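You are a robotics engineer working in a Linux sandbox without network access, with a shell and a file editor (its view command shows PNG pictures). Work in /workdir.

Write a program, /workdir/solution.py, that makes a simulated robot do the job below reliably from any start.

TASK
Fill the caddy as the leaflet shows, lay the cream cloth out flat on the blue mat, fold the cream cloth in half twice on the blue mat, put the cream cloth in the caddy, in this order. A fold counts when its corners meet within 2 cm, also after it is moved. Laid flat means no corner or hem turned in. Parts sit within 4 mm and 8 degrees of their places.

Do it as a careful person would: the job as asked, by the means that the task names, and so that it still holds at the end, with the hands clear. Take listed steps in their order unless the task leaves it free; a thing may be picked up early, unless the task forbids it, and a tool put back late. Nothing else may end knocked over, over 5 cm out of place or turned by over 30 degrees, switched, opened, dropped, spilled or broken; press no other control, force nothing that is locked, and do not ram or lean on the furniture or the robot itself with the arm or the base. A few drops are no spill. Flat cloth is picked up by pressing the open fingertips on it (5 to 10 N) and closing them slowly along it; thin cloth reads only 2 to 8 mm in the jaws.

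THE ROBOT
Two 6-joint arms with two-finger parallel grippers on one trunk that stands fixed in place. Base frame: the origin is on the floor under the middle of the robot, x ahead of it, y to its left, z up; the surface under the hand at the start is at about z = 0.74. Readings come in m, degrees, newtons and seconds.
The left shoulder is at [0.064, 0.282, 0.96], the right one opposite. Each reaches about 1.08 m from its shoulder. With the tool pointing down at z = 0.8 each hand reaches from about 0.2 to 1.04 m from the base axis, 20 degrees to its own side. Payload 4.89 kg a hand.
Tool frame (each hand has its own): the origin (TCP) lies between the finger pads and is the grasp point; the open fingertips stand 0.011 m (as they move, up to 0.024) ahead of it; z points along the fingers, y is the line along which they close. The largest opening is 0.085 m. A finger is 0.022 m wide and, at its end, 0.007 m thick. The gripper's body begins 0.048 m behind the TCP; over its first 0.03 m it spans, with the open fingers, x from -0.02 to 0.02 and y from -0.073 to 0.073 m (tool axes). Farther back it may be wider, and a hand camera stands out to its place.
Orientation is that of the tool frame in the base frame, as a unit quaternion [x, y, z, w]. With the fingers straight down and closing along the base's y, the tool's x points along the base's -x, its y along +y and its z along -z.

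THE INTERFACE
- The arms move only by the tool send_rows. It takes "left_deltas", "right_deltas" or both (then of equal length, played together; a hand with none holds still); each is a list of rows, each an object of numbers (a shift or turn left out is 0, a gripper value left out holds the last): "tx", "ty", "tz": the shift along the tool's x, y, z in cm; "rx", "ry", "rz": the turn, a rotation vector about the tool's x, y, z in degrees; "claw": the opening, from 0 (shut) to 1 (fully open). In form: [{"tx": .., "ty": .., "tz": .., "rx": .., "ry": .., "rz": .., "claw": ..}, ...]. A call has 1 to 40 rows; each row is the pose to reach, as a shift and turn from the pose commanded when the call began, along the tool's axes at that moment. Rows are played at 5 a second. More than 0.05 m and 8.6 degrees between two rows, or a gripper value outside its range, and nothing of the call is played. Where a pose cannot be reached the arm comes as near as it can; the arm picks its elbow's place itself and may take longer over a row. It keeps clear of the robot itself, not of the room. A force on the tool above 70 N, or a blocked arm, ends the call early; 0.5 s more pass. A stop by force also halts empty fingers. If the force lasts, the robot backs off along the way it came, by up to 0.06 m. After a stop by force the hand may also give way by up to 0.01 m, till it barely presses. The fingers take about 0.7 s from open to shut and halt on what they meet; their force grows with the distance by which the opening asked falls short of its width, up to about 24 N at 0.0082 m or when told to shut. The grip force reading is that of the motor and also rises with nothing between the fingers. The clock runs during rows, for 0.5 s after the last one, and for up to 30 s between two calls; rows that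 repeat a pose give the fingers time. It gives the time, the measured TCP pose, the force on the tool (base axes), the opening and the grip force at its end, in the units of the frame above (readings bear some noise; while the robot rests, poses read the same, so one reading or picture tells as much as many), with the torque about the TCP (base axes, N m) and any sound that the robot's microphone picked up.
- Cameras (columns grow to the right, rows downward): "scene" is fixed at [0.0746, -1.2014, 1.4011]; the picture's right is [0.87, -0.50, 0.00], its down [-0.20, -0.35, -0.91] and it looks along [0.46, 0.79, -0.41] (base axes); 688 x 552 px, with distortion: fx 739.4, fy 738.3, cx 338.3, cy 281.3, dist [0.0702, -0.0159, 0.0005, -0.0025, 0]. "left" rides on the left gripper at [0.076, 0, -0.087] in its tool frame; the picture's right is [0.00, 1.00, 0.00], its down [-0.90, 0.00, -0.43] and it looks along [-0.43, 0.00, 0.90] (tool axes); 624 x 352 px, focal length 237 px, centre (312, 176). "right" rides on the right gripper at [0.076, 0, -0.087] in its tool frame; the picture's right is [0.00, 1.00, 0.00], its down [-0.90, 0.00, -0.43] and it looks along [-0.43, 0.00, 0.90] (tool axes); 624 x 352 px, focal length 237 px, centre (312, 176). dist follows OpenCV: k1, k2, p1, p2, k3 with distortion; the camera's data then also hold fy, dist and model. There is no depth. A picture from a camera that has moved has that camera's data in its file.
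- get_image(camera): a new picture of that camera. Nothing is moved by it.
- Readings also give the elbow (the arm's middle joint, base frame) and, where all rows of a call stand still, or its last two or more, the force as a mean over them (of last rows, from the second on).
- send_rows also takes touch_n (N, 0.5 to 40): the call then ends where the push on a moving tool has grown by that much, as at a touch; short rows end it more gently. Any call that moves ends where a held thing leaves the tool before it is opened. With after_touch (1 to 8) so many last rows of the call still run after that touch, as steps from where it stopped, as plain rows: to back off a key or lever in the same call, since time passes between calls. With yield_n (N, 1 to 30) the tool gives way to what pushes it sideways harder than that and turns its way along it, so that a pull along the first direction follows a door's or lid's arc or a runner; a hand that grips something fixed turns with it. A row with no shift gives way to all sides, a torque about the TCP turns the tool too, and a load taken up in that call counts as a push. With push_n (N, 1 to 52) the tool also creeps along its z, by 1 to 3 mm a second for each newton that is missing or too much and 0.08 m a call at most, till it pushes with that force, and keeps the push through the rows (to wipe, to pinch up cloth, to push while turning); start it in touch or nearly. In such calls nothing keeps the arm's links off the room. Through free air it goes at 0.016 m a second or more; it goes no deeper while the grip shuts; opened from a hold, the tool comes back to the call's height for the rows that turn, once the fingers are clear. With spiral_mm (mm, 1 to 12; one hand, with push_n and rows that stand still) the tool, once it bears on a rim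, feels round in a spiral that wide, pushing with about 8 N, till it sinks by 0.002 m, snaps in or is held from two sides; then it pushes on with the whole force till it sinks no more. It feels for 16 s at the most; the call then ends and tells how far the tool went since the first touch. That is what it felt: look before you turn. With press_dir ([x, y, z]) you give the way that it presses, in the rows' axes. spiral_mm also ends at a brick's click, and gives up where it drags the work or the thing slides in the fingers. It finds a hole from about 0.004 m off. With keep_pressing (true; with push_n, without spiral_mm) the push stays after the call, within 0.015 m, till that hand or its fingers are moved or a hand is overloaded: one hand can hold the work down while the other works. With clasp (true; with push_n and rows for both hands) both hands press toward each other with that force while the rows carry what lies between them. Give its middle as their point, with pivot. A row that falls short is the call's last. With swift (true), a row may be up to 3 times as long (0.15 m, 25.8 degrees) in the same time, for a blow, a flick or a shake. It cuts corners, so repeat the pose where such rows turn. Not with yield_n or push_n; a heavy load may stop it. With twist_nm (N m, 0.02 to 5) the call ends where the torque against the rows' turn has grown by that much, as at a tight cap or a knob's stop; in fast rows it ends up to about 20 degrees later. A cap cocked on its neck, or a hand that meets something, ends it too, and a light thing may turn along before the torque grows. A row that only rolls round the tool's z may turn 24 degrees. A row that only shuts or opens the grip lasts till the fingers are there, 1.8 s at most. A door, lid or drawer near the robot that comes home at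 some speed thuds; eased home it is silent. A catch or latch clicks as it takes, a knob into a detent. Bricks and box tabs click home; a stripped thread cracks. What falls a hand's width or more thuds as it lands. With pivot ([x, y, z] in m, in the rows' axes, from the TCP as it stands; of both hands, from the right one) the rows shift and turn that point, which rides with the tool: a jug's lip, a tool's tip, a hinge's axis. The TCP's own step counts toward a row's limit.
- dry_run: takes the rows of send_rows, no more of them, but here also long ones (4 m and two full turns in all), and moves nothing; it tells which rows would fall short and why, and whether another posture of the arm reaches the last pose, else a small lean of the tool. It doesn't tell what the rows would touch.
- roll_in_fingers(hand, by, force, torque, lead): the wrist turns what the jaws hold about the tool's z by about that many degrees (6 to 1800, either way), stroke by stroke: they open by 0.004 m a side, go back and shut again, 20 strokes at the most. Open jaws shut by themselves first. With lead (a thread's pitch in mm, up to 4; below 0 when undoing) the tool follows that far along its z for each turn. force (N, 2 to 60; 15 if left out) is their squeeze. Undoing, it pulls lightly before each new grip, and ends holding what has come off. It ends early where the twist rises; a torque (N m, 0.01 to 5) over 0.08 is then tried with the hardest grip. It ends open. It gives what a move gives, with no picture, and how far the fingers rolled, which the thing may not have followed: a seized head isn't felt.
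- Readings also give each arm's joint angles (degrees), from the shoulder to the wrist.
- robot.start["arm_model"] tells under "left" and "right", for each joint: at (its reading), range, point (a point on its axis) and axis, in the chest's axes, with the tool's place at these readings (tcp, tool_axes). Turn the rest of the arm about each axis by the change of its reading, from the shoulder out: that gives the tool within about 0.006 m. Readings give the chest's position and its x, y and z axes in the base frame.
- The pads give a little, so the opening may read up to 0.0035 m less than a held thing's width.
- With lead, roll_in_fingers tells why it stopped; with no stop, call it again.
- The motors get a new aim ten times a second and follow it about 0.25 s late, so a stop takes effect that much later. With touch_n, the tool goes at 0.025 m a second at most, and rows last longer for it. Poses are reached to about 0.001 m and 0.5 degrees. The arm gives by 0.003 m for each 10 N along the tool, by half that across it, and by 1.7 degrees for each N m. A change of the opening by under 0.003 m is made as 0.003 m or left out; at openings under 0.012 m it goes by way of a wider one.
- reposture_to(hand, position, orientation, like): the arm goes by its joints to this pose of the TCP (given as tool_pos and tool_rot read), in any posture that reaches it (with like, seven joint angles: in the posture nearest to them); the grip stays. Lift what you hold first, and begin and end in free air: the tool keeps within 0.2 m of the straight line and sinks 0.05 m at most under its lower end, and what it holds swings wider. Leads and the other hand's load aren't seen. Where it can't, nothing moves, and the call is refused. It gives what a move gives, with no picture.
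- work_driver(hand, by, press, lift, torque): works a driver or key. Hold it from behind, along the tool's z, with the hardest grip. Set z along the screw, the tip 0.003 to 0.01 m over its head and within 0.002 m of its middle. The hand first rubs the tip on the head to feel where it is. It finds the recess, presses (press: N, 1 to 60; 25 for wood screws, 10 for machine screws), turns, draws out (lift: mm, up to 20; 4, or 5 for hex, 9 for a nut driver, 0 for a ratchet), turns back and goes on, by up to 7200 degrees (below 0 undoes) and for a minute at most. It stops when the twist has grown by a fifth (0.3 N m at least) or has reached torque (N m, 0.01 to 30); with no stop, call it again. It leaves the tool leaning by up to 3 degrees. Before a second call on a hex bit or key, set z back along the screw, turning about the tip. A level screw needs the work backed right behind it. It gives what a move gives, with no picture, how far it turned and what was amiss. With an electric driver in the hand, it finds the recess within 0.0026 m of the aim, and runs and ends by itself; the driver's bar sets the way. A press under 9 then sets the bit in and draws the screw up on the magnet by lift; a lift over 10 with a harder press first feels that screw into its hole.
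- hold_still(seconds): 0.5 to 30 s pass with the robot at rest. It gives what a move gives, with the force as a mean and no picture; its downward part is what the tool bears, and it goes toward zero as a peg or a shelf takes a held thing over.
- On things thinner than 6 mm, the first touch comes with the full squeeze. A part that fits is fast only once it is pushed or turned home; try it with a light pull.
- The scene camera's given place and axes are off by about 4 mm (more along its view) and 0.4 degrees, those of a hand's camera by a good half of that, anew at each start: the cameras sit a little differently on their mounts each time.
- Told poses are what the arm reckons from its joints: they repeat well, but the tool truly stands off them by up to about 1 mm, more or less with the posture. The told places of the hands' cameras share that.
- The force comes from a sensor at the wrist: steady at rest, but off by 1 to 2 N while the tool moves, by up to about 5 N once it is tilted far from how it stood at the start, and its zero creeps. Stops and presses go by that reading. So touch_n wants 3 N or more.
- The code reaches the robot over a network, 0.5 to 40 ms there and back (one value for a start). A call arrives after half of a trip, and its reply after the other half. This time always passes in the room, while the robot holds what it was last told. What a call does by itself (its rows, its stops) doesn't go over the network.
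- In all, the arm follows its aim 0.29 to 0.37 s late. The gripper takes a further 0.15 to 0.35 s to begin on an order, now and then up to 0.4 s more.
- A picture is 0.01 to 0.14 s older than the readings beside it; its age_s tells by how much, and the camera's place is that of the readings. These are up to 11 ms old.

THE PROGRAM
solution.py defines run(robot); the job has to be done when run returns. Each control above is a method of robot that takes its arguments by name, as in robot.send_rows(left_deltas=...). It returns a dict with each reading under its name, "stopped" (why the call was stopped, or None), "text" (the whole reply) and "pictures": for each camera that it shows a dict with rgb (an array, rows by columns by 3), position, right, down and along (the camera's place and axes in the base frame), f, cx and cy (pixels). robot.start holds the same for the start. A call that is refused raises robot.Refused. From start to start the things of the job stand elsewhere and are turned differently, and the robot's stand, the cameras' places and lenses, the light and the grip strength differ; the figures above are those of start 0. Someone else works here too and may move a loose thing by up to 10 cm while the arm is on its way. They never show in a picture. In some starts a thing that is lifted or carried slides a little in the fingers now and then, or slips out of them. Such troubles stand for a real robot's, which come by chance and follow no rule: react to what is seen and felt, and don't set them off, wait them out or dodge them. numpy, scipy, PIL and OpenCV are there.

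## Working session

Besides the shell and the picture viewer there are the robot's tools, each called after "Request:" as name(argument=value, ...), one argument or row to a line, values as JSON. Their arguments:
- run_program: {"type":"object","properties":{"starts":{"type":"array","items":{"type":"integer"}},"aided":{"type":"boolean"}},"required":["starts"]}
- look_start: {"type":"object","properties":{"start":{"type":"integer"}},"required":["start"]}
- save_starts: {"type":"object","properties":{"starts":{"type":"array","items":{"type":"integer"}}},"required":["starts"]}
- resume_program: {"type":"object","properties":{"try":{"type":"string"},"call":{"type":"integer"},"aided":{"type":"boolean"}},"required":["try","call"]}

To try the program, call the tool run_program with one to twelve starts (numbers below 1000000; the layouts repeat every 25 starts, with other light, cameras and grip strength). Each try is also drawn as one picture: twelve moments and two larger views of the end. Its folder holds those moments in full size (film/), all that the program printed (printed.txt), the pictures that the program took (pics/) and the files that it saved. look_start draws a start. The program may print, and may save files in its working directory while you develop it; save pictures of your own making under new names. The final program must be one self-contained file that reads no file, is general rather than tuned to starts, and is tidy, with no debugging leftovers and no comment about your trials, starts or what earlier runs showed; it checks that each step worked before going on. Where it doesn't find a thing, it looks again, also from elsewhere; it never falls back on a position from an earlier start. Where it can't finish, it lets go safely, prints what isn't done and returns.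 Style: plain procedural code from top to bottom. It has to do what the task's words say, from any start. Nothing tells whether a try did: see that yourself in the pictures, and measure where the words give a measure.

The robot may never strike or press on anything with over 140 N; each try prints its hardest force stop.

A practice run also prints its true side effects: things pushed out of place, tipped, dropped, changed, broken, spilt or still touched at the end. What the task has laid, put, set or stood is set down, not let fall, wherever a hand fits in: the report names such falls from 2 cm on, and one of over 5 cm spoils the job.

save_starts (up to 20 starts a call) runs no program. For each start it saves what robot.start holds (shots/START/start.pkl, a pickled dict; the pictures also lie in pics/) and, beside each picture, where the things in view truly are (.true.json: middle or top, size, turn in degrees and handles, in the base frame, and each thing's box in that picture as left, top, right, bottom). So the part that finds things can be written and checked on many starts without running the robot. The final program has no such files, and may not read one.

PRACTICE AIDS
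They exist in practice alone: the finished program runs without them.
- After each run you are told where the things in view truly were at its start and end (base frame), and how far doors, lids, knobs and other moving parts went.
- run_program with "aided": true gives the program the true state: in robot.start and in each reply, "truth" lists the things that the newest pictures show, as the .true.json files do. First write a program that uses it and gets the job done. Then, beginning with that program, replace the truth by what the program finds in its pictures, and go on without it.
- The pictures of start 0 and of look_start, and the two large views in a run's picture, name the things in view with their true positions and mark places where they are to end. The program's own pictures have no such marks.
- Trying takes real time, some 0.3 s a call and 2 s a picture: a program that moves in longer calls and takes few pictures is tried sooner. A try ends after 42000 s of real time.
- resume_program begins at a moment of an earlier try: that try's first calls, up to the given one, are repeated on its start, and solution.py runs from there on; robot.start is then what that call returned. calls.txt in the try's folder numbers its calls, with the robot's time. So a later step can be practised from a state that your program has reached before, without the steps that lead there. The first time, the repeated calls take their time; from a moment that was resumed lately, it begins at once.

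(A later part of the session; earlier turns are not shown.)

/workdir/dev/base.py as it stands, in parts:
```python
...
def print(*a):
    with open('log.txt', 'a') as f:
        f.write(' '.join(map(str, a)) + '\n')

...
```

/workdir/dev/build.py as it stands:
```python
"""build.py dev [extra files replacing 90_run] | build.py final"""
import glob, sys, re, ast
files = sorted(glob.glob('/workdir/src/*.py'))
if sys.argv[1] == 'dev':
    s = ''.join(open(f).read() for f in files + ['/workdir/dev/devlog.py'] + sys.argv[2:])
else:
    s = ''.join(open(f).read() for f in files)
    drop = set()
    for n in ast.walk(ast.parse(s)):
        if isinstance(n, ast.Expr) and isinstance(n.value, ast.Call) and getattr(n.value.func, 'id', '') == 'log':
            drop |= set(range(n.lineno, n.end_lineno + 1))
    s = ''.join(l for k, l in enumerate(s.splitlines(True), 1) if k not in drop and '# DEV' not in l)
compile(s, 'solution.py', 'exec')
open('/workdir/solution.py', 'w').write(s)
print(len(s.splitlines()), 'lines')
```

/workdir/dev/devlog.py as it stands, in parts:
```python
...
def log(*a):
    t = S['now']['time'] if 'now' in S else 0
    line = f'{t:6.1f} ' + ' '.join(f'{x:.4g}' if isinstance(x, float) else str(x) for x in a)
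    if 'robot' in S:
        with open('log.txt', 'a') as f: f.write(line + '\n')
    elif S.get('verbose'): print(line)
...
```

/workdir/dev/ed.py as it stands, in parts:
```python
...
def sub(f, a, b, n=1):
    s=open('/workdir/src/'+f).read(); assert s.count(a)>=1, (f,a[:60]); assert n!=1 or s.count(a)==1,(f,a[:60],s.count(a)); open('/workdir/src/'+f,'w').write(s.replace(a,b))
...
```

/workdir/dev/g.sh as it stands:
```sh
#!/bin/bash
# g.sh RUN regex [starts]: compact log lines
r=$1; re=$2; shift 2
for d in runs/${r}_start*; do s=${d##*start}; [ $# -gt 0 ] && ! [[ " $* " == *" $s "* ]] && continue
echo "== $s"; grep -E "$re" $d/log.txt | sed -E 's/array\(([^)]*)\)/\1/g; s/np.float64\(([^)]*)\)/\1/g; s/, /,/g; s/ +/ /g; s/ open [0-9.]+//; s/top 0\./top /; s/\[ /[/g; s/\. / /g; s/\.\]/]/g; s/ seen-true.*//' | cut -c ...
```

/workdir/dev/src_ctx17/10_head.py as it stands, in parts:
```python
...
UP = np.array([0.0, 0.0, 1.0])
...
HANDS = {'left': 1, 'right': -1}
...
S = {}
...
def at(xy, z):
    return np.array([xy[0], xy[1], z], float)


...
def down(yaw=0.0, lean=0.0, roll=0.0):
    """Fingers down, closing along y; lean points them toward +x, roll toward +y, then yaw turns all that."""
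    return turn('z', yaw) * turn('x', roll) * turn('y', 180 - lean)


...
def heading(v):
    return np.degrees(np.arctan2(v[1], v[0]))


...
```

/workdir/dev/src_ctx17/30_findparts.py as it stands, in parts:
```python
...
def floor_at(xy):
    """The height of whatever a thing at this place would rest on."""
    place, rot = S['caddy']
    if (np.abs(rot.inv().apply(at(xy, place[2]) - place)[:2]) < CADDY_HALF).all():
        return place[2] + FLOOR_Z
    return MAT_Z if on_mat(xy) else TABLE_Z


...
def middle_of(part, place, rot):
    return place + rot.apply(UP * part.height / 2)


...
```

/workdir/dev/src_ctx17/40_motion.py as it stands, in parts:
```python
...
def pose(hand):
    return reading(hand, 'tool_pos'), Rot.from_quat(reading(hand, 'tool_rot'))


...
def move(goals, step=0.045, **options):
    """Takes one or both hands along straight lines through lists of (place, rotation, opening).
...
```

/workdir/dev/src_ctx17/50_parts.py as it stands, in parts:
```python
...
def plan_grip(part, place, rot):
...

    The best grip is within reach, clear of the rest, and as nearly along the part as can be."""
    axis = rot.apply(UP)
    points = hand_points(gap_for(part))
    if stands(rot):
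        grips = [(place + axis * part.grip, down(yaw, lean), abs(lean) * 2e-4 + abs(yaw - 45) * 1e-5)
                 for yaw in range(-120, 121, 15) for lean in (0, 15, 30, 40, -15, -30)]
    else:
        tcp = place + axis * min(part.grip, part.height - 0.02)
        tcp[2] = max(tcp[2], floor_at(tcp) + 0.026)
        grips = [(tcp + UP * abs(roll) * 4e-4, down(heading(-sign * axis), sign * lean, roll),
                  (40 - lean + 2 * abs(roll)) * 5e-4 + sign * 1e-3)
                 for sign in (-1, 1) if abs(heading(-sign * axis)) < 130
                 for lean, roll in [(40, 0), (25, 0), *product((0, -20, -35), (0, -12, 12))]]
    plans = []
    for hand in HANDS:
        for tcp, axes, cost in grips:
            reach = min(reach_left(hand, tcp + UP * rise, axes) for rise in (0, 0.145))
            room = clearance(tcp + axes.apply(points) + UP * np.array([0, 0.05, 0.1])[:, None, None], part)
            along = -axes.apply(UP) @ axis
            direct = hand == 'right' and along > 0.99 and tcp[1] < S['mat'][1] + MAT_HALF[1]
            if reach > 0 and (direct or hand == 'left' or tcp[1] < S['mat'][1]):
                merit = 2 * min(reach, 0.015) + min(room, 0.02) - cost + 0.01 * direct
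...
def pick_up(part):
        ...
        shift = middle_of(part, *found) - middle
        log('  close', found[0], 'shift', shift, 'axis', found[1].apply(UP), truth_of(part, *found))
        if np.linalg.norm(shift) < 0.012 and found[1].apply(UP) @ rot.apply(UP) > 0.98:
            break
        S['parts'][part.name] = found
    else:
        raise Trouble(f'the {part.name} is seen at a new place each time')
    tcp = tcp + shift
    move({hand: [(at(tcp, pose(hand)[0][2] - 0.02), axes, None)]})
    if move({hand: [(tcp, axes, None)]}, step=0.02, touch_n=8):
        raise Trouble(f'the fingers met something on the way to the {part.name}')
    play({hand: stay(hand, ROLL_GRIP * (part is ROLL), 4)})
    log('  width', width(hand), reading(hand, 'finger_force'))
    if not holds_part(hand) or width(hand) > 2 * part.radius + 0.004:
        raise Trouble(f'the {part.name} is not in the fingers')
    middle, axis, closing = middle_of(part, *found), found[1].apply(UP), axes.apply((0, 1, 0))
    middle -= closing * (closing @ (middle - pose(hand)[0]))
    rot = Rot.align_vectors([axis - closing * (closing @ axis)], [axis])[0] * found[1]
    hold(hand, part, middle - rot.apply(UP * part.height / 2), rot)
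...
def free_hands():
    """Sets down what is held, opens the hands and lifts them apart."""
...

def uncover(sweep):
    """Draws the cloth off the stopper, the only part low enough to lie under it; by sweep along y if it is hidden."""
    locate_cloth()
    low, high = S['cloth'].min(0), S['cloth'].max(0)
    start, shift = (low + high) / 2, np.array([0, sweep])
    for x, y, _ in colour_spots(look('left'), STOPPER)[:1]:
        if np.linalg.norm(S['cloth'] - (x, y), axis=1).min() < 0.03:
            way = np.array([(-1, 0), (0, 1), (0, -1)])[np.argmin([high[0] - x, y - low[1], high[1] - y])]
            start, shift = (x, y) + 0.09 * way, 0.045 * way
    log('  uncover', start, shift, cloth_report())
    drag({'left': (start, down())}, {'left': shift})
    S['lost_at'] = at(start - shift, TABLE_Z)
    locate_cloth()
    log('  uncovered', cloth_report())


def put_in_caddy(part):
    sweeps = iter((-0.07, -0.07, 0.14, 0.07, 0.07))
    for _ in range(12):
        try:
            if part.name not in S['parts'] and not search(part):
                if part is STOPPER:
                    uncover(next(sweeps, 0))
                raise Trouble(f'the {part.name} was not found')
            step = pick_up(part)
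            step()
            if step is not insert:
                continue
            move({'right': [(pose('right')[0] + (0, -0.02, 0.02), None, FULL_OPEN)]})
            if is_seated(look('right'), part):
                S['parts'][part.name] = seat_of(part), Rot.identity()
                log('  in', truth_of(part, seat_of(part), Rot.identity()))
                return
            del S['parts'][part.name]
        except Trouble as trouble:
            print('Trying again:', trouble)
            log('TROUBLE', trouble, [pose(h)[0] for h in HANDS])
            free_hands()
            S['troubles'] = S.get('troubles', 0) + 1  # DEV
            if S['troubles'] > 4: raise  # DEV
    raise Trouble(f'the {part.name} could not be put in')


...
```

```bash
cd /workdir && W=600 dev/g.sh 109 '.' 402 | tail -40; cat runs/109_start402/calls.txt | tail -12 | cut -c1-300
```

```text
== 402
 21.9 calibrated right [-0.8661 1.0838 -4.7656] [0.0867 0.0829 0.0718] 0.86 [0.7099 -0.426 0.74 ]
 29.9 edge -0.2146
 32.6 mat [0.726 -0.0561 0.744 ] leaflet [0.966 -0.0761 0.74 ] 2
 43.7 calibrated left [-0.54 1.9245 -2.0707] [0.2522 -0.2069 0.3097] 0.9051 [0.7252 -0.0558 0.744 ]
 49.3 fit starch bottle 871.5 0.7474 [-0.0008 -0.0002 1 ]
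 49.3 saw starch bottle [0.7772 0.3118 0.74 ] [-0.0008 -0.0002 1 ]
 49.3 fit stain stick 553.1 0.8652 [-0.0003 -0.0007 1 ]
 49.3 saw stain stick [0.8804 0.3741 0.74 ] [-0.0003 -0.0007 1 ]
 49.3 fit clothes brush 714.8 0.8 [0.0012 0.0015 1 ]
 49.3 saw clothes brush [0.864 0.2347 0.74 ] [0.0012 0.0015 1 ]
 49.3 fit lint roll 1223 0.8651 [-0.0006 0.0001 1 ]
 49.3 saw lint roll [1.036 0.2547 0.74 ] [-0.0006 0.0001 1 ]
 49.3 fit stopper 1012 0.82 [0 -0 1]
 49.3 saw stopper [0.704 0.4532 0.74 ] [0 -0 1]
 49.3 PART starch bottle
 59.2 TOPPLED starch bottle -10
 62.3 fit starch bottle 1023 0.3737 [0.0004 -0.002 1 ]
 62.3 fit starch bottle 1514 0.8727 [0.9923 -0.1235 -0.0009]
 62.3 saw starch bottle [0.792 0.3102 0.7609] [0.9923 -0.1235 -0.0009]
 62.3 grip left lay_on_mat [0.8753 0.2998 0.766 ] z [0 -0 -1] yaw -7.095
 65.6 fit starch bottle 9993 0.5876 [0.993 -0.1179 0.0042]
 65.6 close [0.7917 0.3097 0.7611] shift [-0.0003 -0.0001 0.0005] axis [0.993 -0.1179 0.0042] | err [0.2 -0.7 0.3] tilt 90
 66.9 short left [0.002 0 0.015] left_joint angles: [-1.6,55.1,0.0,56.1,111.2,87.8,-8.9] right_joint angles: [-9.3,3.7,0.0,110.7,114.6,90.0,-9.0] left joints allow a turn about the tool's z of: [160.0,-180.0]
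 66.9 TROUBLE the left hand fell short of its goal [[0.8771,0.2997,0.8207],[0.5594,-0.3663, 0.98 ]]
 70.8 short left [-0.0019 -0.0041 -0.0156] left_joint angles: [-0.7,50.7,0.0,50.1,100.6,89.8,-8.0] right_joint angles: [-9.3,3.8,0.0,110.7,114.5,90.0,-9.0] left joints allow a turn about the tool's z of: [160.0,-180.0]
31 47.0 s get_image
32 49.3 s send_rows
33 49.3 s get_image
34 53.3 s send_rows
35 54.8 s send_rows
36 59.2 s send_rows
37 62.3 s send_rows
38 62.3 s get_image
39 65.6 s send_rows
40 65.6 s get_image
41 66.9 s send_rows
42 70.8 s send_rows
```

```bash
cd /workdir && ls runs/109_start402 runs/109_start402/film runs/109_start402/pics | head -70; cat runs/109_start402/printed.txt; tail -5 runs/109_start402/log.txt | cut -c1-900
```

```text
runs/109_start402:
calls.txt
d001_first_found.pkl
d002_first_found.pkl
d003_calibrate.pkl
d004_calibrate.pkl
d005_calibrate.pkl
d006_calibrate.pkl
d007_calibrate.pkl
d008_first_found.pkl
d009_first_found.pkl
d010_first_found.pkl
d011_calibrate.pkl
d012_calibrate.pkl
d013_calibrate.pkl
d014_first_found.pkl
d015_survey.pkl
d016_search.pkl
d017_pick_up.pkl
film
film.png
log.txt
pics
printed.txt
solution.py

runs/109_start402/film:
00_0s.png
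01_8s.png
02_14s.png
03_20s.png
04_27s.png
05_33s.png
06_44s.png
07_49s.png
08_55s.png
09_62s.png
10_71s.png
11_71s.png

runs/109_start402/pics:
000_left.json
000_left.png
000_right.json
000_right.png
000_scene.json
000_scene.png
003_right.json
003_right.png
006_right.json
006_right.png
009_right.json
009_right.png
012_right.json
012_right.png
014_right.json
014_right.png
017_right.json
017_right.png
019_right.json
019_right.png
022_right.json
022_right.png
024_right.json
024_right.png
027_right.json
027_right.png
031_left.json
031_left.png
033_left.json
Trying again: the left hand fell short of its goal
FAILED starch bottle the left hand fell short of its goal
  65.6    fit starch bottle 9993 0.5876 [ 0.993  -0.1179  0.0042]
  65.6   close [0.7917 0.3097 0.7611] shift [-0.0003 -0.0001  0.0005] axis [ 0.993  -0.1179  0.0042] | err [ 0.2 -0.7  0.3] tilt 90
  66.9 short left [0.002 0.    0.015] left_joint angles: [-1.6, 55.1, 0.0, 56.1, 111.2, 87.8, -8.9] right_joint angles: [-9.3, 3.7, 0.0, 110.7, 114.6, 90.0, -9.0] left joints allow a turn about the tool's z of: [160.0, -180.0]
  66.9 TROUBLE the left hand fell short of its goal [array([0.8771, 0.2997, 0.8207]), array([ 0.5594, -0.3663,  0.98  ])]
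  70.8 short left [-0.0019 -0.0041 -0.0156] left_joint angles: [-0.7, 50.7, 0.0, 50.1, 100.6, 89.8, -8.0] right_joint angles: [-9.3, 3.8, 0.0, 110.7, 114.5, 90.0, -9.0] left joints allow a turn about the tool's z of: [160.0, -180.0]
```

View /workdir/runs/109_start402/film.png

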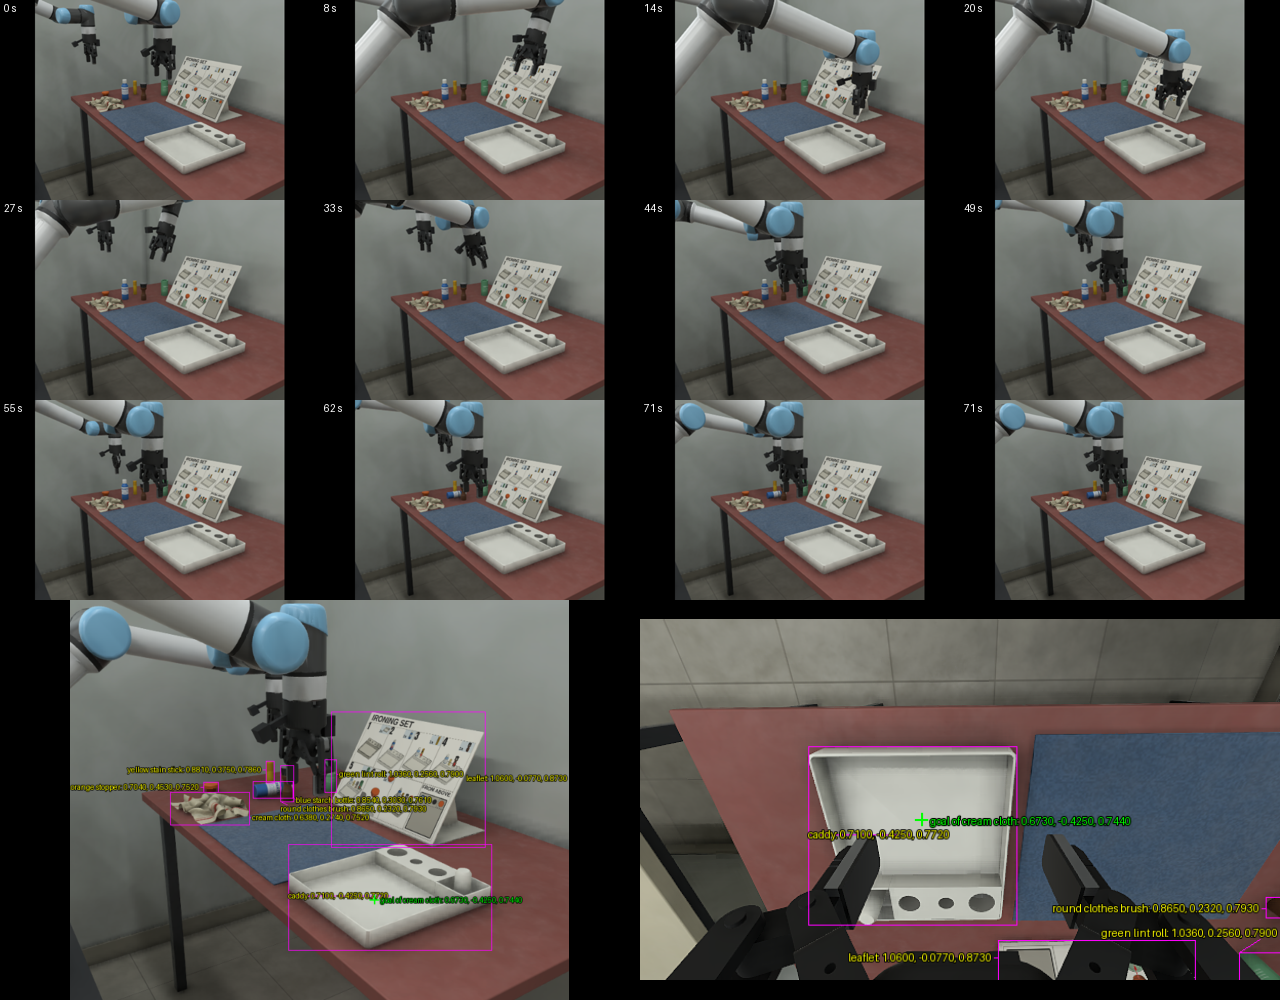

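```bash
cd /workdir && W=210 dev/g.sh 109 'PART|TOPPLED|grip|close|width|TROUBLE|laid|set |  in |held' 401 418 | cut -c1-190
```

```text
== 401
 48.5 PART starch bottle
 57.7 TOPPLED starch bottle 60
 60.5 grip left lay_on_mat [0.8071 0.4555 0.766 ] z [0 0 -1] yaw 64.8
 64.9 close [0.7703 0.3791 0.7609] shift [-0.0006 -0.0006 0.0004] axis [0.4324 0.9017 0.0048] | err [0.5 -1.1 0.2] tilt 90
 70.8 width 0.0397 33.5
 80.6 laid 0.9 [0.6572 -0.0562 0.7651] [-0.4995 0.8663 0.0031]
 83.6 grip left stand_on_mat [0.6152 0.0166 0.77 ] z [0.3211 -0.5569 -0.766 ] yaw -240
 86.8 close [0.6566 -0.0554 0.7646] shift [-0.0001 0.0011 -0.0006] axis [-0.4917 0.8707 0.0007] | err [-0.4 0.5 -0.3] tilt 90
 92.4 width 0.0397 32.7
 98.3 held [0.4491 0.1119 -0.2966] [0.0069 0.0027 1 ] | err [0.3 -1.4 1.1] tilt 1
 100.7 set [-0.0006 0.0006 0.0015]
 103.1 grip right insert [0.6748 0.0163 0.828 ] z [0 0 -1] yaw 45
 107.8 close [0.6741 0.0164 0.7441] shift [-0.0008 -0.0001 0.0001] axis [-0.0013 -0.0018 1 ] | err [-1 -0.7 0.1] tilt 0
 114.6 width 0.04 33.7
 119.1 held [-0.0759 1.1795 -0.1574] [-0.0004 -0.0054 1 ] | err [-0.6 0.4 -0 ] tilt 0
 127.6 in | err [-0.3 1.2 0 ] tilt 0
 127.6 PART stain stick
 137.3 TOPPLED stain stick -90
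 140.1 grip left stand_on_mat [0.8913 0.159 0.766 ] z [0.0562 0.4189 -0.9063] yaw -97.64
 146.8 close [0.9008 0.2301 0.7524] shift [-0.0003 -0.0002 0.0002] axis [-0.1377 -0.9905 -0.0003] | err [0.4 -2.5 0.4] tilt 90
 152.4 width 0.0237 33.7
 157.8 TROUBLE stopped in row 5 (left hand): the held thing left the tool; the commanded pose is now the measured one [[0.8928,0.1723,0.8246],[0.5999,-0.3629, 0.9798]]
 165.8 grip left lay_on_mat [0.8927 0.1518 0.766 ] z [0 0 -1] yaw 82.33
 169.7 close [0.902 0.2247 0.7523] shift [-0.0003 0.0016 0.0002] axis [-0.1321 -0.9912 0.0001] | err [0.9 0.1 0.3] tilt 90
 175.2 width 0.024 33.9
 182.5 laid 0.9 [0.6512 0.0787 0.7565] [-0.4947 -0.8691 -0.0009]
 185.4 grip left stand_on_mat [0.6156 0.0162 0.77 ] z [0.318 0.5586 -0.766 ] yaw -119.6
 191.8 close [0.6515 0.0761 0.7562] shift [0.0003 -0.0027 -0.0003] axis [-0.4937 -0.8696 -0.0006] | err [-0.2 -1.9 0.2] tilt 90
 197.3 width 0.0237 33.6
 203.0 held [0.203 0.7954 -1.1071] [0.003 0.002 1 ] | err [-0.2 -0.7 -0.2] tilt 0
 205.5 set [0.0003 0.0007 0.0001]
 208.1 grip right insert [0.6756 0.0164 0.819 ] z [0 0 -1] yaw 45
 213.6 close [0.6744 0.0166 0.744 ] shift [-0.0012 0.0001 -0 ] axis [-0.0004 0.0005 1 ] | err [-0.6 -0.4 -0 ] tilt 0
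 219.2 width 0.0237 33.9
 224.1 held [-0.7655 -0.1884 -12.427 ] [0.0118 -0.0009 0.9999] | err [0.1 0.4 -1.9] tilt 0
 233.0 in | err [-0.3 0.3 0 ] tilt 0
 233.0 PART clothes brush
 243.3 TOPPLED clothes brush 80
 246.3 grip left lay_on_mat [0.9771 0.3154 0.7708] z [0.2037 -0.0417 -0.9781] yaw 78.42
 250.5 close [0.9616 0.2327 0.7604] shift [0.0007 0.0008 -0.0001] axis [0.1866 0.9824 -0.002 ] | err [-0.5 -2.2 1.3] tilt 88
 256.2 width 0.0378 33.5
 267.1 laid 0.85 [0.6586 -0.0561 0.7666] [-0.4943 0.8693 0.0026]
 269.9 grip left stand_on_mat [0.6166 0.0178 0.77 ] z [0.3177 -0.5588 -0.766 ] yaw -240.4
 273.2 close [0.6593 -0.0544 0.7643] shift [0.0002 0.0014 -0.0024] axis [-0.5035 0.864 0.0014] | err [0.6 -0.6 1.3] tilt 88
 278.7 width 0.0378 33.9
 284.6 held [0.3058 -0.4742 0.0785] [0.0049 -0 1 ] | err [-0.4 -3.4 0.4] tilt 2
 287.1 set [-0.0001 -0.0003 0.0007]
 289.3 grip right insert [0.6752 0.0154 0.829 ] z [0 0 -1] yaw 45
 294.4 close [0.6733 0.0197 0.744 ] shift [-0.0019 0.0042 -0 ] axis [-0.0002 -0.0017 1 ] | err [-1.7 -0.4 -0 ] tilt 0
 300.4 width 0.0384 33.8
 305.4 held [-0.1091 0.3199 0.0636] [-0.0058 -0.0068 1 ] | err [-0.5 -1 0 ] tilt 0
 313.9 in | err [-0.7 -0.8 0 ] tilt 0
 313.9 PART lint roll
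 324.8 TOPPLED lint roll -80
 327.6 grip left stand_on_mat [0.9035 0.4155 0.766 ] z [-0.0634 -0.6397 -0.766 ] yaw 84.34
 333.7 close [0.8963 0.3375 0.7625] shift [0.0004 0.0016 -0.0003] axis [0.0916 0.9958 0.0032] | err [0.9 0.3 0.6] tilt 90
 339.8 width 0.0435 11.1
 348.4 held [0 0 0] [-0.0044 -0.0052 1 ] | err [-0.2 -22.3 -4.8] tilt 118
 351.9 TROUBLE the lint roll did not meet the mat [[0.6754,0.0121,0.8094],[0.6004,-0.3642, 0.9804]]
 362.4 grip left stand_on_mat [0.6755 0.07 0.77 ] z [-0.0027 -0.6428 -0.766 ] yaw 89.76
 367.6 close [0.6762 -0.0095 0.7666] shift [0.001 0.0005 -0.0002] axis [0.0036 1 0.0022] | err [0.4 0.5 0.7] tilt 90
 373.1 width 0.0442 10.2
 379.2 held [-0.2175 -0.2857 -0.4112] [0.0012 -0.0032 1 ] | err [-0.5 -1.7 2.3] tilt 0
 381.6 set [-0 -0.0001 0.0018]
 384.0 grip right insert [0.6753 0.0157 0.824 ] z [0 0 -1] yaw 45
 388.7 close [0.6754 0.0177 0.7439] shift [0 0.0019 -0.0001] axis [-0.0018 -0.0016 1 ] | err [-0.7 -0.4 -0.1] tilt 0
 394.7 width 0.0435 10.0
 400.3 held [0.3315 0.1506 -0.1709] [-0.0002 0.0004 1 ] | err [0.3 0.1 -0.5] tilt 0
 410.8 in | err [-0.2 0.1 0 ] tilt 0
== 418
 48.7 PART starch bottle
 58.9 TOPPLED starch bottle 70
 61.6 grip left lay_on_mat [0.9828 0.2272 0.7708] z [0.1879 -0.0891 -0.9781] yaw 64.64
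 65.2 close [0.9457 0.1511 0.761 ] shift [-0.001 -0.0002 0.0004] axis [0.4301 0.9028 0.004 ] | err [-1.2 1 0.2] tilt 90
 70.9 width 0.04 31.2
 80.6 laid 0.9 [0.7605 -0.1567 0.7659] [-0.5082 0.8613 -0.0009]
 83.3 grip left stand_on_mat [0.7178 -0.0843 0.77 ] z [0.3266 -0.5536 -0.766 ] yaw -239.5
 86.6 close [0.7585 -0.1558 0.7648] shift [-0.0014 0.0012 -0.0011] axis [-0.4991 0.8665 -0.0002] | err [-0.9 1.7 -0.2] tilt 90
 92.5 width 0.04 31.0
 99.8 held [-0.5742 0.1362 -0.5216] [0.0038 -0.0009 1 ] | err [-0.4 -0 1.5] tilt 0
 102.5 set [0.0003 -0 0.0018]
 104.7 grip right insert [0.7757 -0.0851 0.828 ] z [0 0 -1] yaw 45
 108.9 close [0.7766 -0.0859 0.7442] shift [0.0008 -0.0009 0.0002] axis [-0.0006 -0.0013 1 ] | err [0.5 -1 0.2] tilt 0
 115.7 width 0.04 32.0
 120.3 held [0.2887 0.6692 -0.1852] [-0.0017 -0.0084 1 ] | err [0.1 0.4 -0 ] tilt 0
 129.3 in | err [0.6 -0.1 0 ] tilt 0
 129.3 PART stain stick
 140.2 TOPPLED stain stick 60
 143.7 grip left lay_on_mat [0.9363 0.413 0.766 ] z [0 0 -1] yaw 51.91
 149.1 close [0.891 0.3564 0.7522] shift [-0.0006 -0.0002 0 ] axis [0.6217 0.7833 -0.0003] | err [-0.4 0.4 0.2] tilt 90
 151.1 TROUBLE the fingers met something on the way to the stain stick [[0.9366,0.4129,0.8111],[0.5598,-0.4016, 0.98 ]]
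 158.1 grip left lay_on_mat [0.9361 0.4131 0.766 ] z [0 0 -1] yaw 51.94
 163.5 close [0.8911 0.3565 0.7522] shift [-0.0005 -0.0001 -0.0001] axis [0.6212 0.7837 -0.0014] | err [-0.4 0.5 0.1] tilt 90
 171.0 width 0.0235 31.7
 181.7 laid 0.9 [0.7498 -0.1471 0.7561] [-0.4881 0.8728 -0.0032]
 184.8 grip left stand_on_mat [0.7147 -0.0843 0.77 ] z [0.3138 -0.561 -0.766 ] yaw -240.8
 188.1 close [0.7504 -0.1459 0.7563] shift [-0.0003 0.0007 0.0003] axis [-0.5059 0.8626 -0.0008] | err [-0.9 0.8 0.2] tilt 90
 193.8 width 0.0235 32.0
 201.1 held [-0.6475 -0.1667 -0.9309] [0.0036 0.0004 1 ] | err [-0.6 0.2 0.7] tilt 0
 203.7 set [0.0006 -0.0006 0.0004]
 206.4 grip right insert [0.776 -0.0856 0.819 ] z [0 0 -1] yaw 45
 210.7 close [0.7771 -0.0864 0.744 ] shift [0.0011 -0.0008 -0 ] axis [0.0004 -0.0002 1 ] | err [0.1 -0.4 -0 ] tilt 0
 216.8 width 0.0235 31.2
 221.8 held [-0.4672 0.1588 -0.1307] [-0.0021 -0.0021 1 ] | err [-0.6 -0.9 -0.6] tilt 0
 231.0 in | err [0.5 -0.9 0 ] tilt 0
 231.0 PART clothes brush
 242.1 TOPPLED clothes brush 0
 244.4 grip left lay_on_mat [0.9903 0.2785 0.766 ] z [0.339 0.0451 -0.9397] yaw 7.578
 248.1 close [0.9051 0.2687 0.7607] shift [-0.0009 0.0007 0.0003] axis [0.993 0.1178 0.0004] | err [-2.3 1 1.8] tilt 88
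 250.7 TROUBLE the fingers met something on the way to the clothes brush [[0.9901,0.2782,0.8152],[0.5604,-0.4619, 0.9812]]
 257.4 grip left lay_on_mat [0.9908 0.2792 0.766 ] z [0.3405 0.0325 -0.9397] yaw 5.456
 261.8 close [0.9055 0.2687 0.7608] shift [-0.0009 -0.0011 0.0003] axis [0.9929 0.1193 -0.0009] | err [-1.9 1 1.7] tilt 88
 264.1 TROUBLE the fingers met something on the way to the clothes brush [[0.9905,0.2784,0.8115],[0.5607,-0.4618, 0.9811]]
 269.9 grip left lay_on_mat [0.991 0.2795 0.766 ] z [0.3405 0.0325 -0.9397] yaw 5.449
 274.1 close [0.9054 0.2688 0.7608] shift [-0.0012 -0.0016 0.0004] axis [0.9933 0.1157 0.0005] | err [-2 0.9 1.8] tilt 88
 280.1 width 0.0375 31.4
 290.2 laid 0.9 [0.7575 -0.0115 0.7647] [-0.5003 -0.8658 0.0033]
 293.2 grip left stand_on_mat [0.7149 -0.0851 0.77 ] z [0.3216 0.5566 -0.766 ] yaw -120
 297.2 close [0.7565 -0.0138 0.7643] shift [-0.0007 -0.0023 -0.0005] axis [-0.4968 -0.8679 0.0014] | err [0.2 0.2 1.4] tilt 88
 302.9 width 0.0372 31.5
 308.7 held [0.5857 0.4887 -0.4596] [-0.0004 -0.0038 1 ] | err [1.7 1.5 -0.2] tilt 2
 311.4 set [-0.0002 -0.0001 0 ]
 313.9 grip right insert [0.7752 -0.0851 0.829 ] z [0 0 -1] yaw 45
 319.2 close [0.7723 -0.0898 0.744 ] shift [-0.0029 -0.0047 -0 ] axis [-0.0002 0.0008 1 ] | err [-0.7 -1.8 -0 ] tilt 0
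 325.4 width 0.038 32.1
 330.6 held [0.4556 0.1971 -0.0017] [-0.0024 -0.0051 1 ] | err [0.6 -2 0.4] tilt 0
 339.9 in | err [0.6 -1.7 0 ] tilt 0
 339.9 PART lint roll
 351.0 TOPPLED lint roll 40
 354.9 grip left lay_on_mat [1.0149 0.4508 0.766 ] z [0.3017 0.4878 -0.8192] yaw 58.26
 360.5 close [0.9712 0.3805 0.7629] shift [-0.0016 -0.0023 -0 ] axis [0.5281 0.8492 0.0006] | err [-2.4 -1 1 ] tilt 90
 367.0 width 0.0435 8.5
 378.1 laid 0.85 [0.7551 -0.0152 0.7665] [-0.5022 -0.8647 0.0041]
 381.2 grip left stand_on_mat [0.7149 -0.0843 0.77 ] z [0.3228 0.5558 -0.766 ] yaw -120.1
 385.5 close [0.7033 -0.1044 0.7669] shift [-0.0018 -0.0027 0.0001] axis [0.4984 0.8669 -0.002 ] | err [-0.8 -1.1 0.8] tilt 90
 385.5 grip left stand_on_mat [0.7431 -0.0351 0.77 ] z [-0.3204 -0.5573 -0.766 ] yaw 60.11
 392.9 close [0.7035 -0.102 0.7666] shift [0.0003 0.0024 -0.0001] axis [0.4985 0.8669 0.0022] | err [-0.5 1.3 0.7] tilt 90
 398.9 width 0.0435 9.2
 404.3 held [-0.2792 -0.017 -0.842 ] [-0.0022 0.0018 1 ] | err [-0.9 -0.7 1 ] tilt 180
 406.9 set [-0.0008 0 0.0008]
 409.4 grip right insert [0.7747 -0.085 0.824 ] z [0 0 -1] yaw 45
 413.5 close [0.7758 -0.0848 0.7439] shift [0.0011 0.0001 -0.0001] axis [-0.0011 -0.0019 1 ] | err [0.7 -0.9 -0.1] tilt 180
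 419.7 width 0.0435 10.5
 425.5 held [-0.4905 0.2399 -0.2674] [0.0025 -0.0006 1 ] | err [-0.5 0.2 -1 ] tilt 180
 440.0 in | err [-0.4 -0.1 0 ] tilt 180
```

```bash
cd /workdir && cat > /tmp/e.py <<'EOF'
exec(open('/workdir/dev/ed.py').read())
sub('50_parts', """        tcp = place + axis * min(part.grip, part.height - 0.02)
        tcp[2] = max(tcp[2], floor_at(tcp) + 0.026)
        grips = [(tcp + UP * abs(roll) * 4e-4, down(heading(-sign * axis), sign * lean, roll),
                  (40 - lean + 2 * abs(roll)) * 5e-4 + sign * 1e-3)
                 for sign in (-1, 1) if abs(heading(-sign * axis)) < 130
                 for lean, roll in [(40, 0), (25, 0), *product((0, -20, -35), (0, -12, 12))]]
""", """        top = min(part.grip, part.height - 0.02)
        ways = [(top, 40, 0), (top, 25, 0), *product((top, 0.053, 0.02), (0, -20, -35), (0, -12, 12))]
        z = max(middle_of(part, place, rot)[2], floor_at(place + axis * top) + 0.026)
        grips = [(at(place + axis * height, z + abs(roll) * 4e-4), down(heading(-sign * axis), sign * lean, roll),
                  (40 - lean + 2 * abs(roll)) * 5e-4 + sign * 1e-3 + (top - height) * 0.03)
                 for sign in (-1, 1) if abs(heading(-sign * axis)) < 130 for height, lean, roll in ways]
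""")
sub('50_parts', """    move({hand: [(at(tcp, pose(hand)[0][2] - 0.02), axes, None)]})
    if move({hand: [(tcp, axes, None)]}, step=0.02, touch_n=8):
""", """    if move({hand: [(at(tcp, pose(hand)[0][2] - 0.02), axes, None), (tcp, axes, None)]}, step=0.02, touch_n=8):
""")
sub('50_parts', """def uncover(sweep):""", """def start_over(trouble):
    \"\"\"Tells what went wrong and frees the hands. A hand that was pressing on something may need a second go.\"\"\"
    print('Trying again:', trouble)
    log('TROUBLE', trouble, [pose(h)[0] for h in HANDS])
    try:
        free_hands()
    except Trouble:
        free_hands()


def uncover(sweep):""")
sub('50_parts', """            print('Trying again:', trouble)
            log('TROUBLE', trouble, [pose(h)[0] for h in HANDS])
            free_hands()
            S['troubles']""", """            start_over(trouble)
            S['troubles']""")
sub('60_cloth', """            print('Trying again:', trouble)
            log('TROUBLE', trouble, [pose(h)[0] for h in HANDS])
            free_hands()
            outline = None""", """            start_over(trouble)
            outline = None""")
EOF
cat dev/ed.py; python3 /tmp/e.py && python3 dev/build.py dev dev/c5.py && diff -r dev/src_ctx17 src | head -80; grep -l "out of reach" runs/108_*/printed.txt
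```

```text
import re
def sub(f, a, b, n=1):
    s=open('/workdir/src/'+f).read(); assert s.count(a)>=1, (f,a[:60]); assert n!=1 or s.count(a)==1,(f,a[:60],s.count(a)); open('/workdir/src/'+f,'w').write(s.replace(a,b))
def func(f, name, new):
    s=open('/workdir/src/'+f).read()
    m=re.search(r'^def '+name+r'\(.*?(?=\n\n\n|\Z)', s, re.S|re.M); assert m,name
    open('/workdir/src/'+f,'w').write(s[:m.start()]+new.strip('\n')+('\n' if m.end()==len(s) else '')+s[m.end():])
runs/108_start406/printed.txt
runs/108_start410/printed.txt
runs/108_start420/printed.txtTraceback (most recent call last):
  File "/tmp/e.py", line 2, in <module>
    sub('50_parts', """        tcp = place + axis * min(part.grip, part.height - 0.02)
    ~~~^^^^^^^^^^^^^^^^^^^^^^^^^^^^^^^^^^^^^^^^^^^^^^^^^^^^^^^^^^^^^^^^^^^^^^^^^^^^^^^
            tcp[2] = max(tcp[2], floor_at(tcp) + 0.026)
            ^^^^^^^^^^^^^^^^^^^^^^^^^^^^^^^^^^^^^^^^^^^
    ...<9 lines>...
                     for sign in (-1, 1) if abs(heading(-sign * axis)) < 130 for height, lean, roll in ways]
                     ^^^^^^^^^^^^^^^^^^^^^^^^^^^^^^^^^^^^^^^^^^^^^^^^^^^^^^^^^^^^^^^^^^^^^^^^^^^^^^^^^^^^^^^
    """)
    ^^^^
  File "<string>", line 3, in sub
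FileNotFoundError: [Errno 2] No such file or directory: '/workdir/src/50_parts'
```

```bash
cd /workdir && sed -i "s/sub('50_parts'/sub('50_parts.py'/; s/sub('60_cloth'/sub('60_cloth.py'/" /tmp/e.py && python3 /tmp/e.py && python3 dev/build.py dev dev/c5.py && diff -r dev/src_ctx17 src | head -80
```

```text
1733 lines
diff -r dev/src_ctx17/50_parts.py src/50_parts.py
127,132c127,132
<         tcp = place + axis * min(part.grip, part.height - 0.02)
<         tcp[2] = max(tcp[2], floor_at(tcp) + 0.026)
<         grips = [(tcp + UP * abs(roll) * 4e-4, down(heading(-sign * axis), sign * lean, roll),
<                   (40 - lean + 2 * abs(roll)) * 5e-4 + sign * 1e-3)
<                  for sign in (-1, 1) if abs(heading(-sign * axis)) < 130
<                  for lean, roll in [(40, 0), (25, 0), *product((0, -20, -35), (0, -12, 12))]]
---
>         top = min(part.grip, part.height - 0.02)
>         ways = [(top, 40, 0), (top, 25, 0), *product((top, 0.053, 0.02), (0, -20, -35), (0, -12, 12))]
>         z = max(middle_of(part, place, rot)[2], floor_at(place + axis * top) + 0.026)
>         grips = [(at(place + axis * height, z + abs(roll) * 4e-4), down(heading(-sign * axis), sign * lean, roll),
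>                   (40 - lean + 2 * abs(roll)) * 5e-4 + sign * 1e-3 + (top - height) * 0.03)
>                  for sign in (-1, 1) if abs(heading(-sign * axis)) < 130 for height, lean, roll in ways]
173,174c173
<     move({hand: [(at(tcp, pose(hand)[0][2] - 0.02), axes, None)]})
<     if move({hand: [(tcp, axes, None)]}, step=0.02, touch_n=8):
---
>     if move({hand: [(at(tcp, pose(hand)[0][2] - 0.02), axes, None), (tcp, axes, None)]}, step=0.02, touch_n=8):
376a376,385
> def start_over(trouble):
>     """Tells what went wrong and frees the hands. A hand that was pressing on something may need a second go."""
>     print('Trying again:', trouble)
>     log('TROUBLE', trouble, [pose(h)[0] for h in HANDS])
>     try:
>         free_hands()
>     except Trouble:
>         free_hands()
> 
> 
412,414c421
<             print('Trying again:', trouble)
<             log('TROUBLE', trouble, [pose(h)[0] for h in HANDS])
<             free_hands()
---
>             start_over(trouble)
diff -r dev/src_ctx17/60_cloth.py src/60_cloth.py
391,393c391
<             print('Trying again:', trouble)
<             log('TROUBLE', trouble, [pose(h)[0] for h in HANDS])
<             free_hands()
---
>             start_over(trouble)
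```

```bash
cd /workdir && python3 - <<'EOF'
exec(open('/workdir/dev/ed.py').read())
sub('50_parts.py', "z = max(middle_of(part, place, rot)[2], floor_at(place + axis * top) + 0.026)", "z = max(floor_at(place), floor_at(place + axis * top)) + 0.026")
EOF
python3 dev/build.py dev dev/c5.py
```

```text
1733 lines
```

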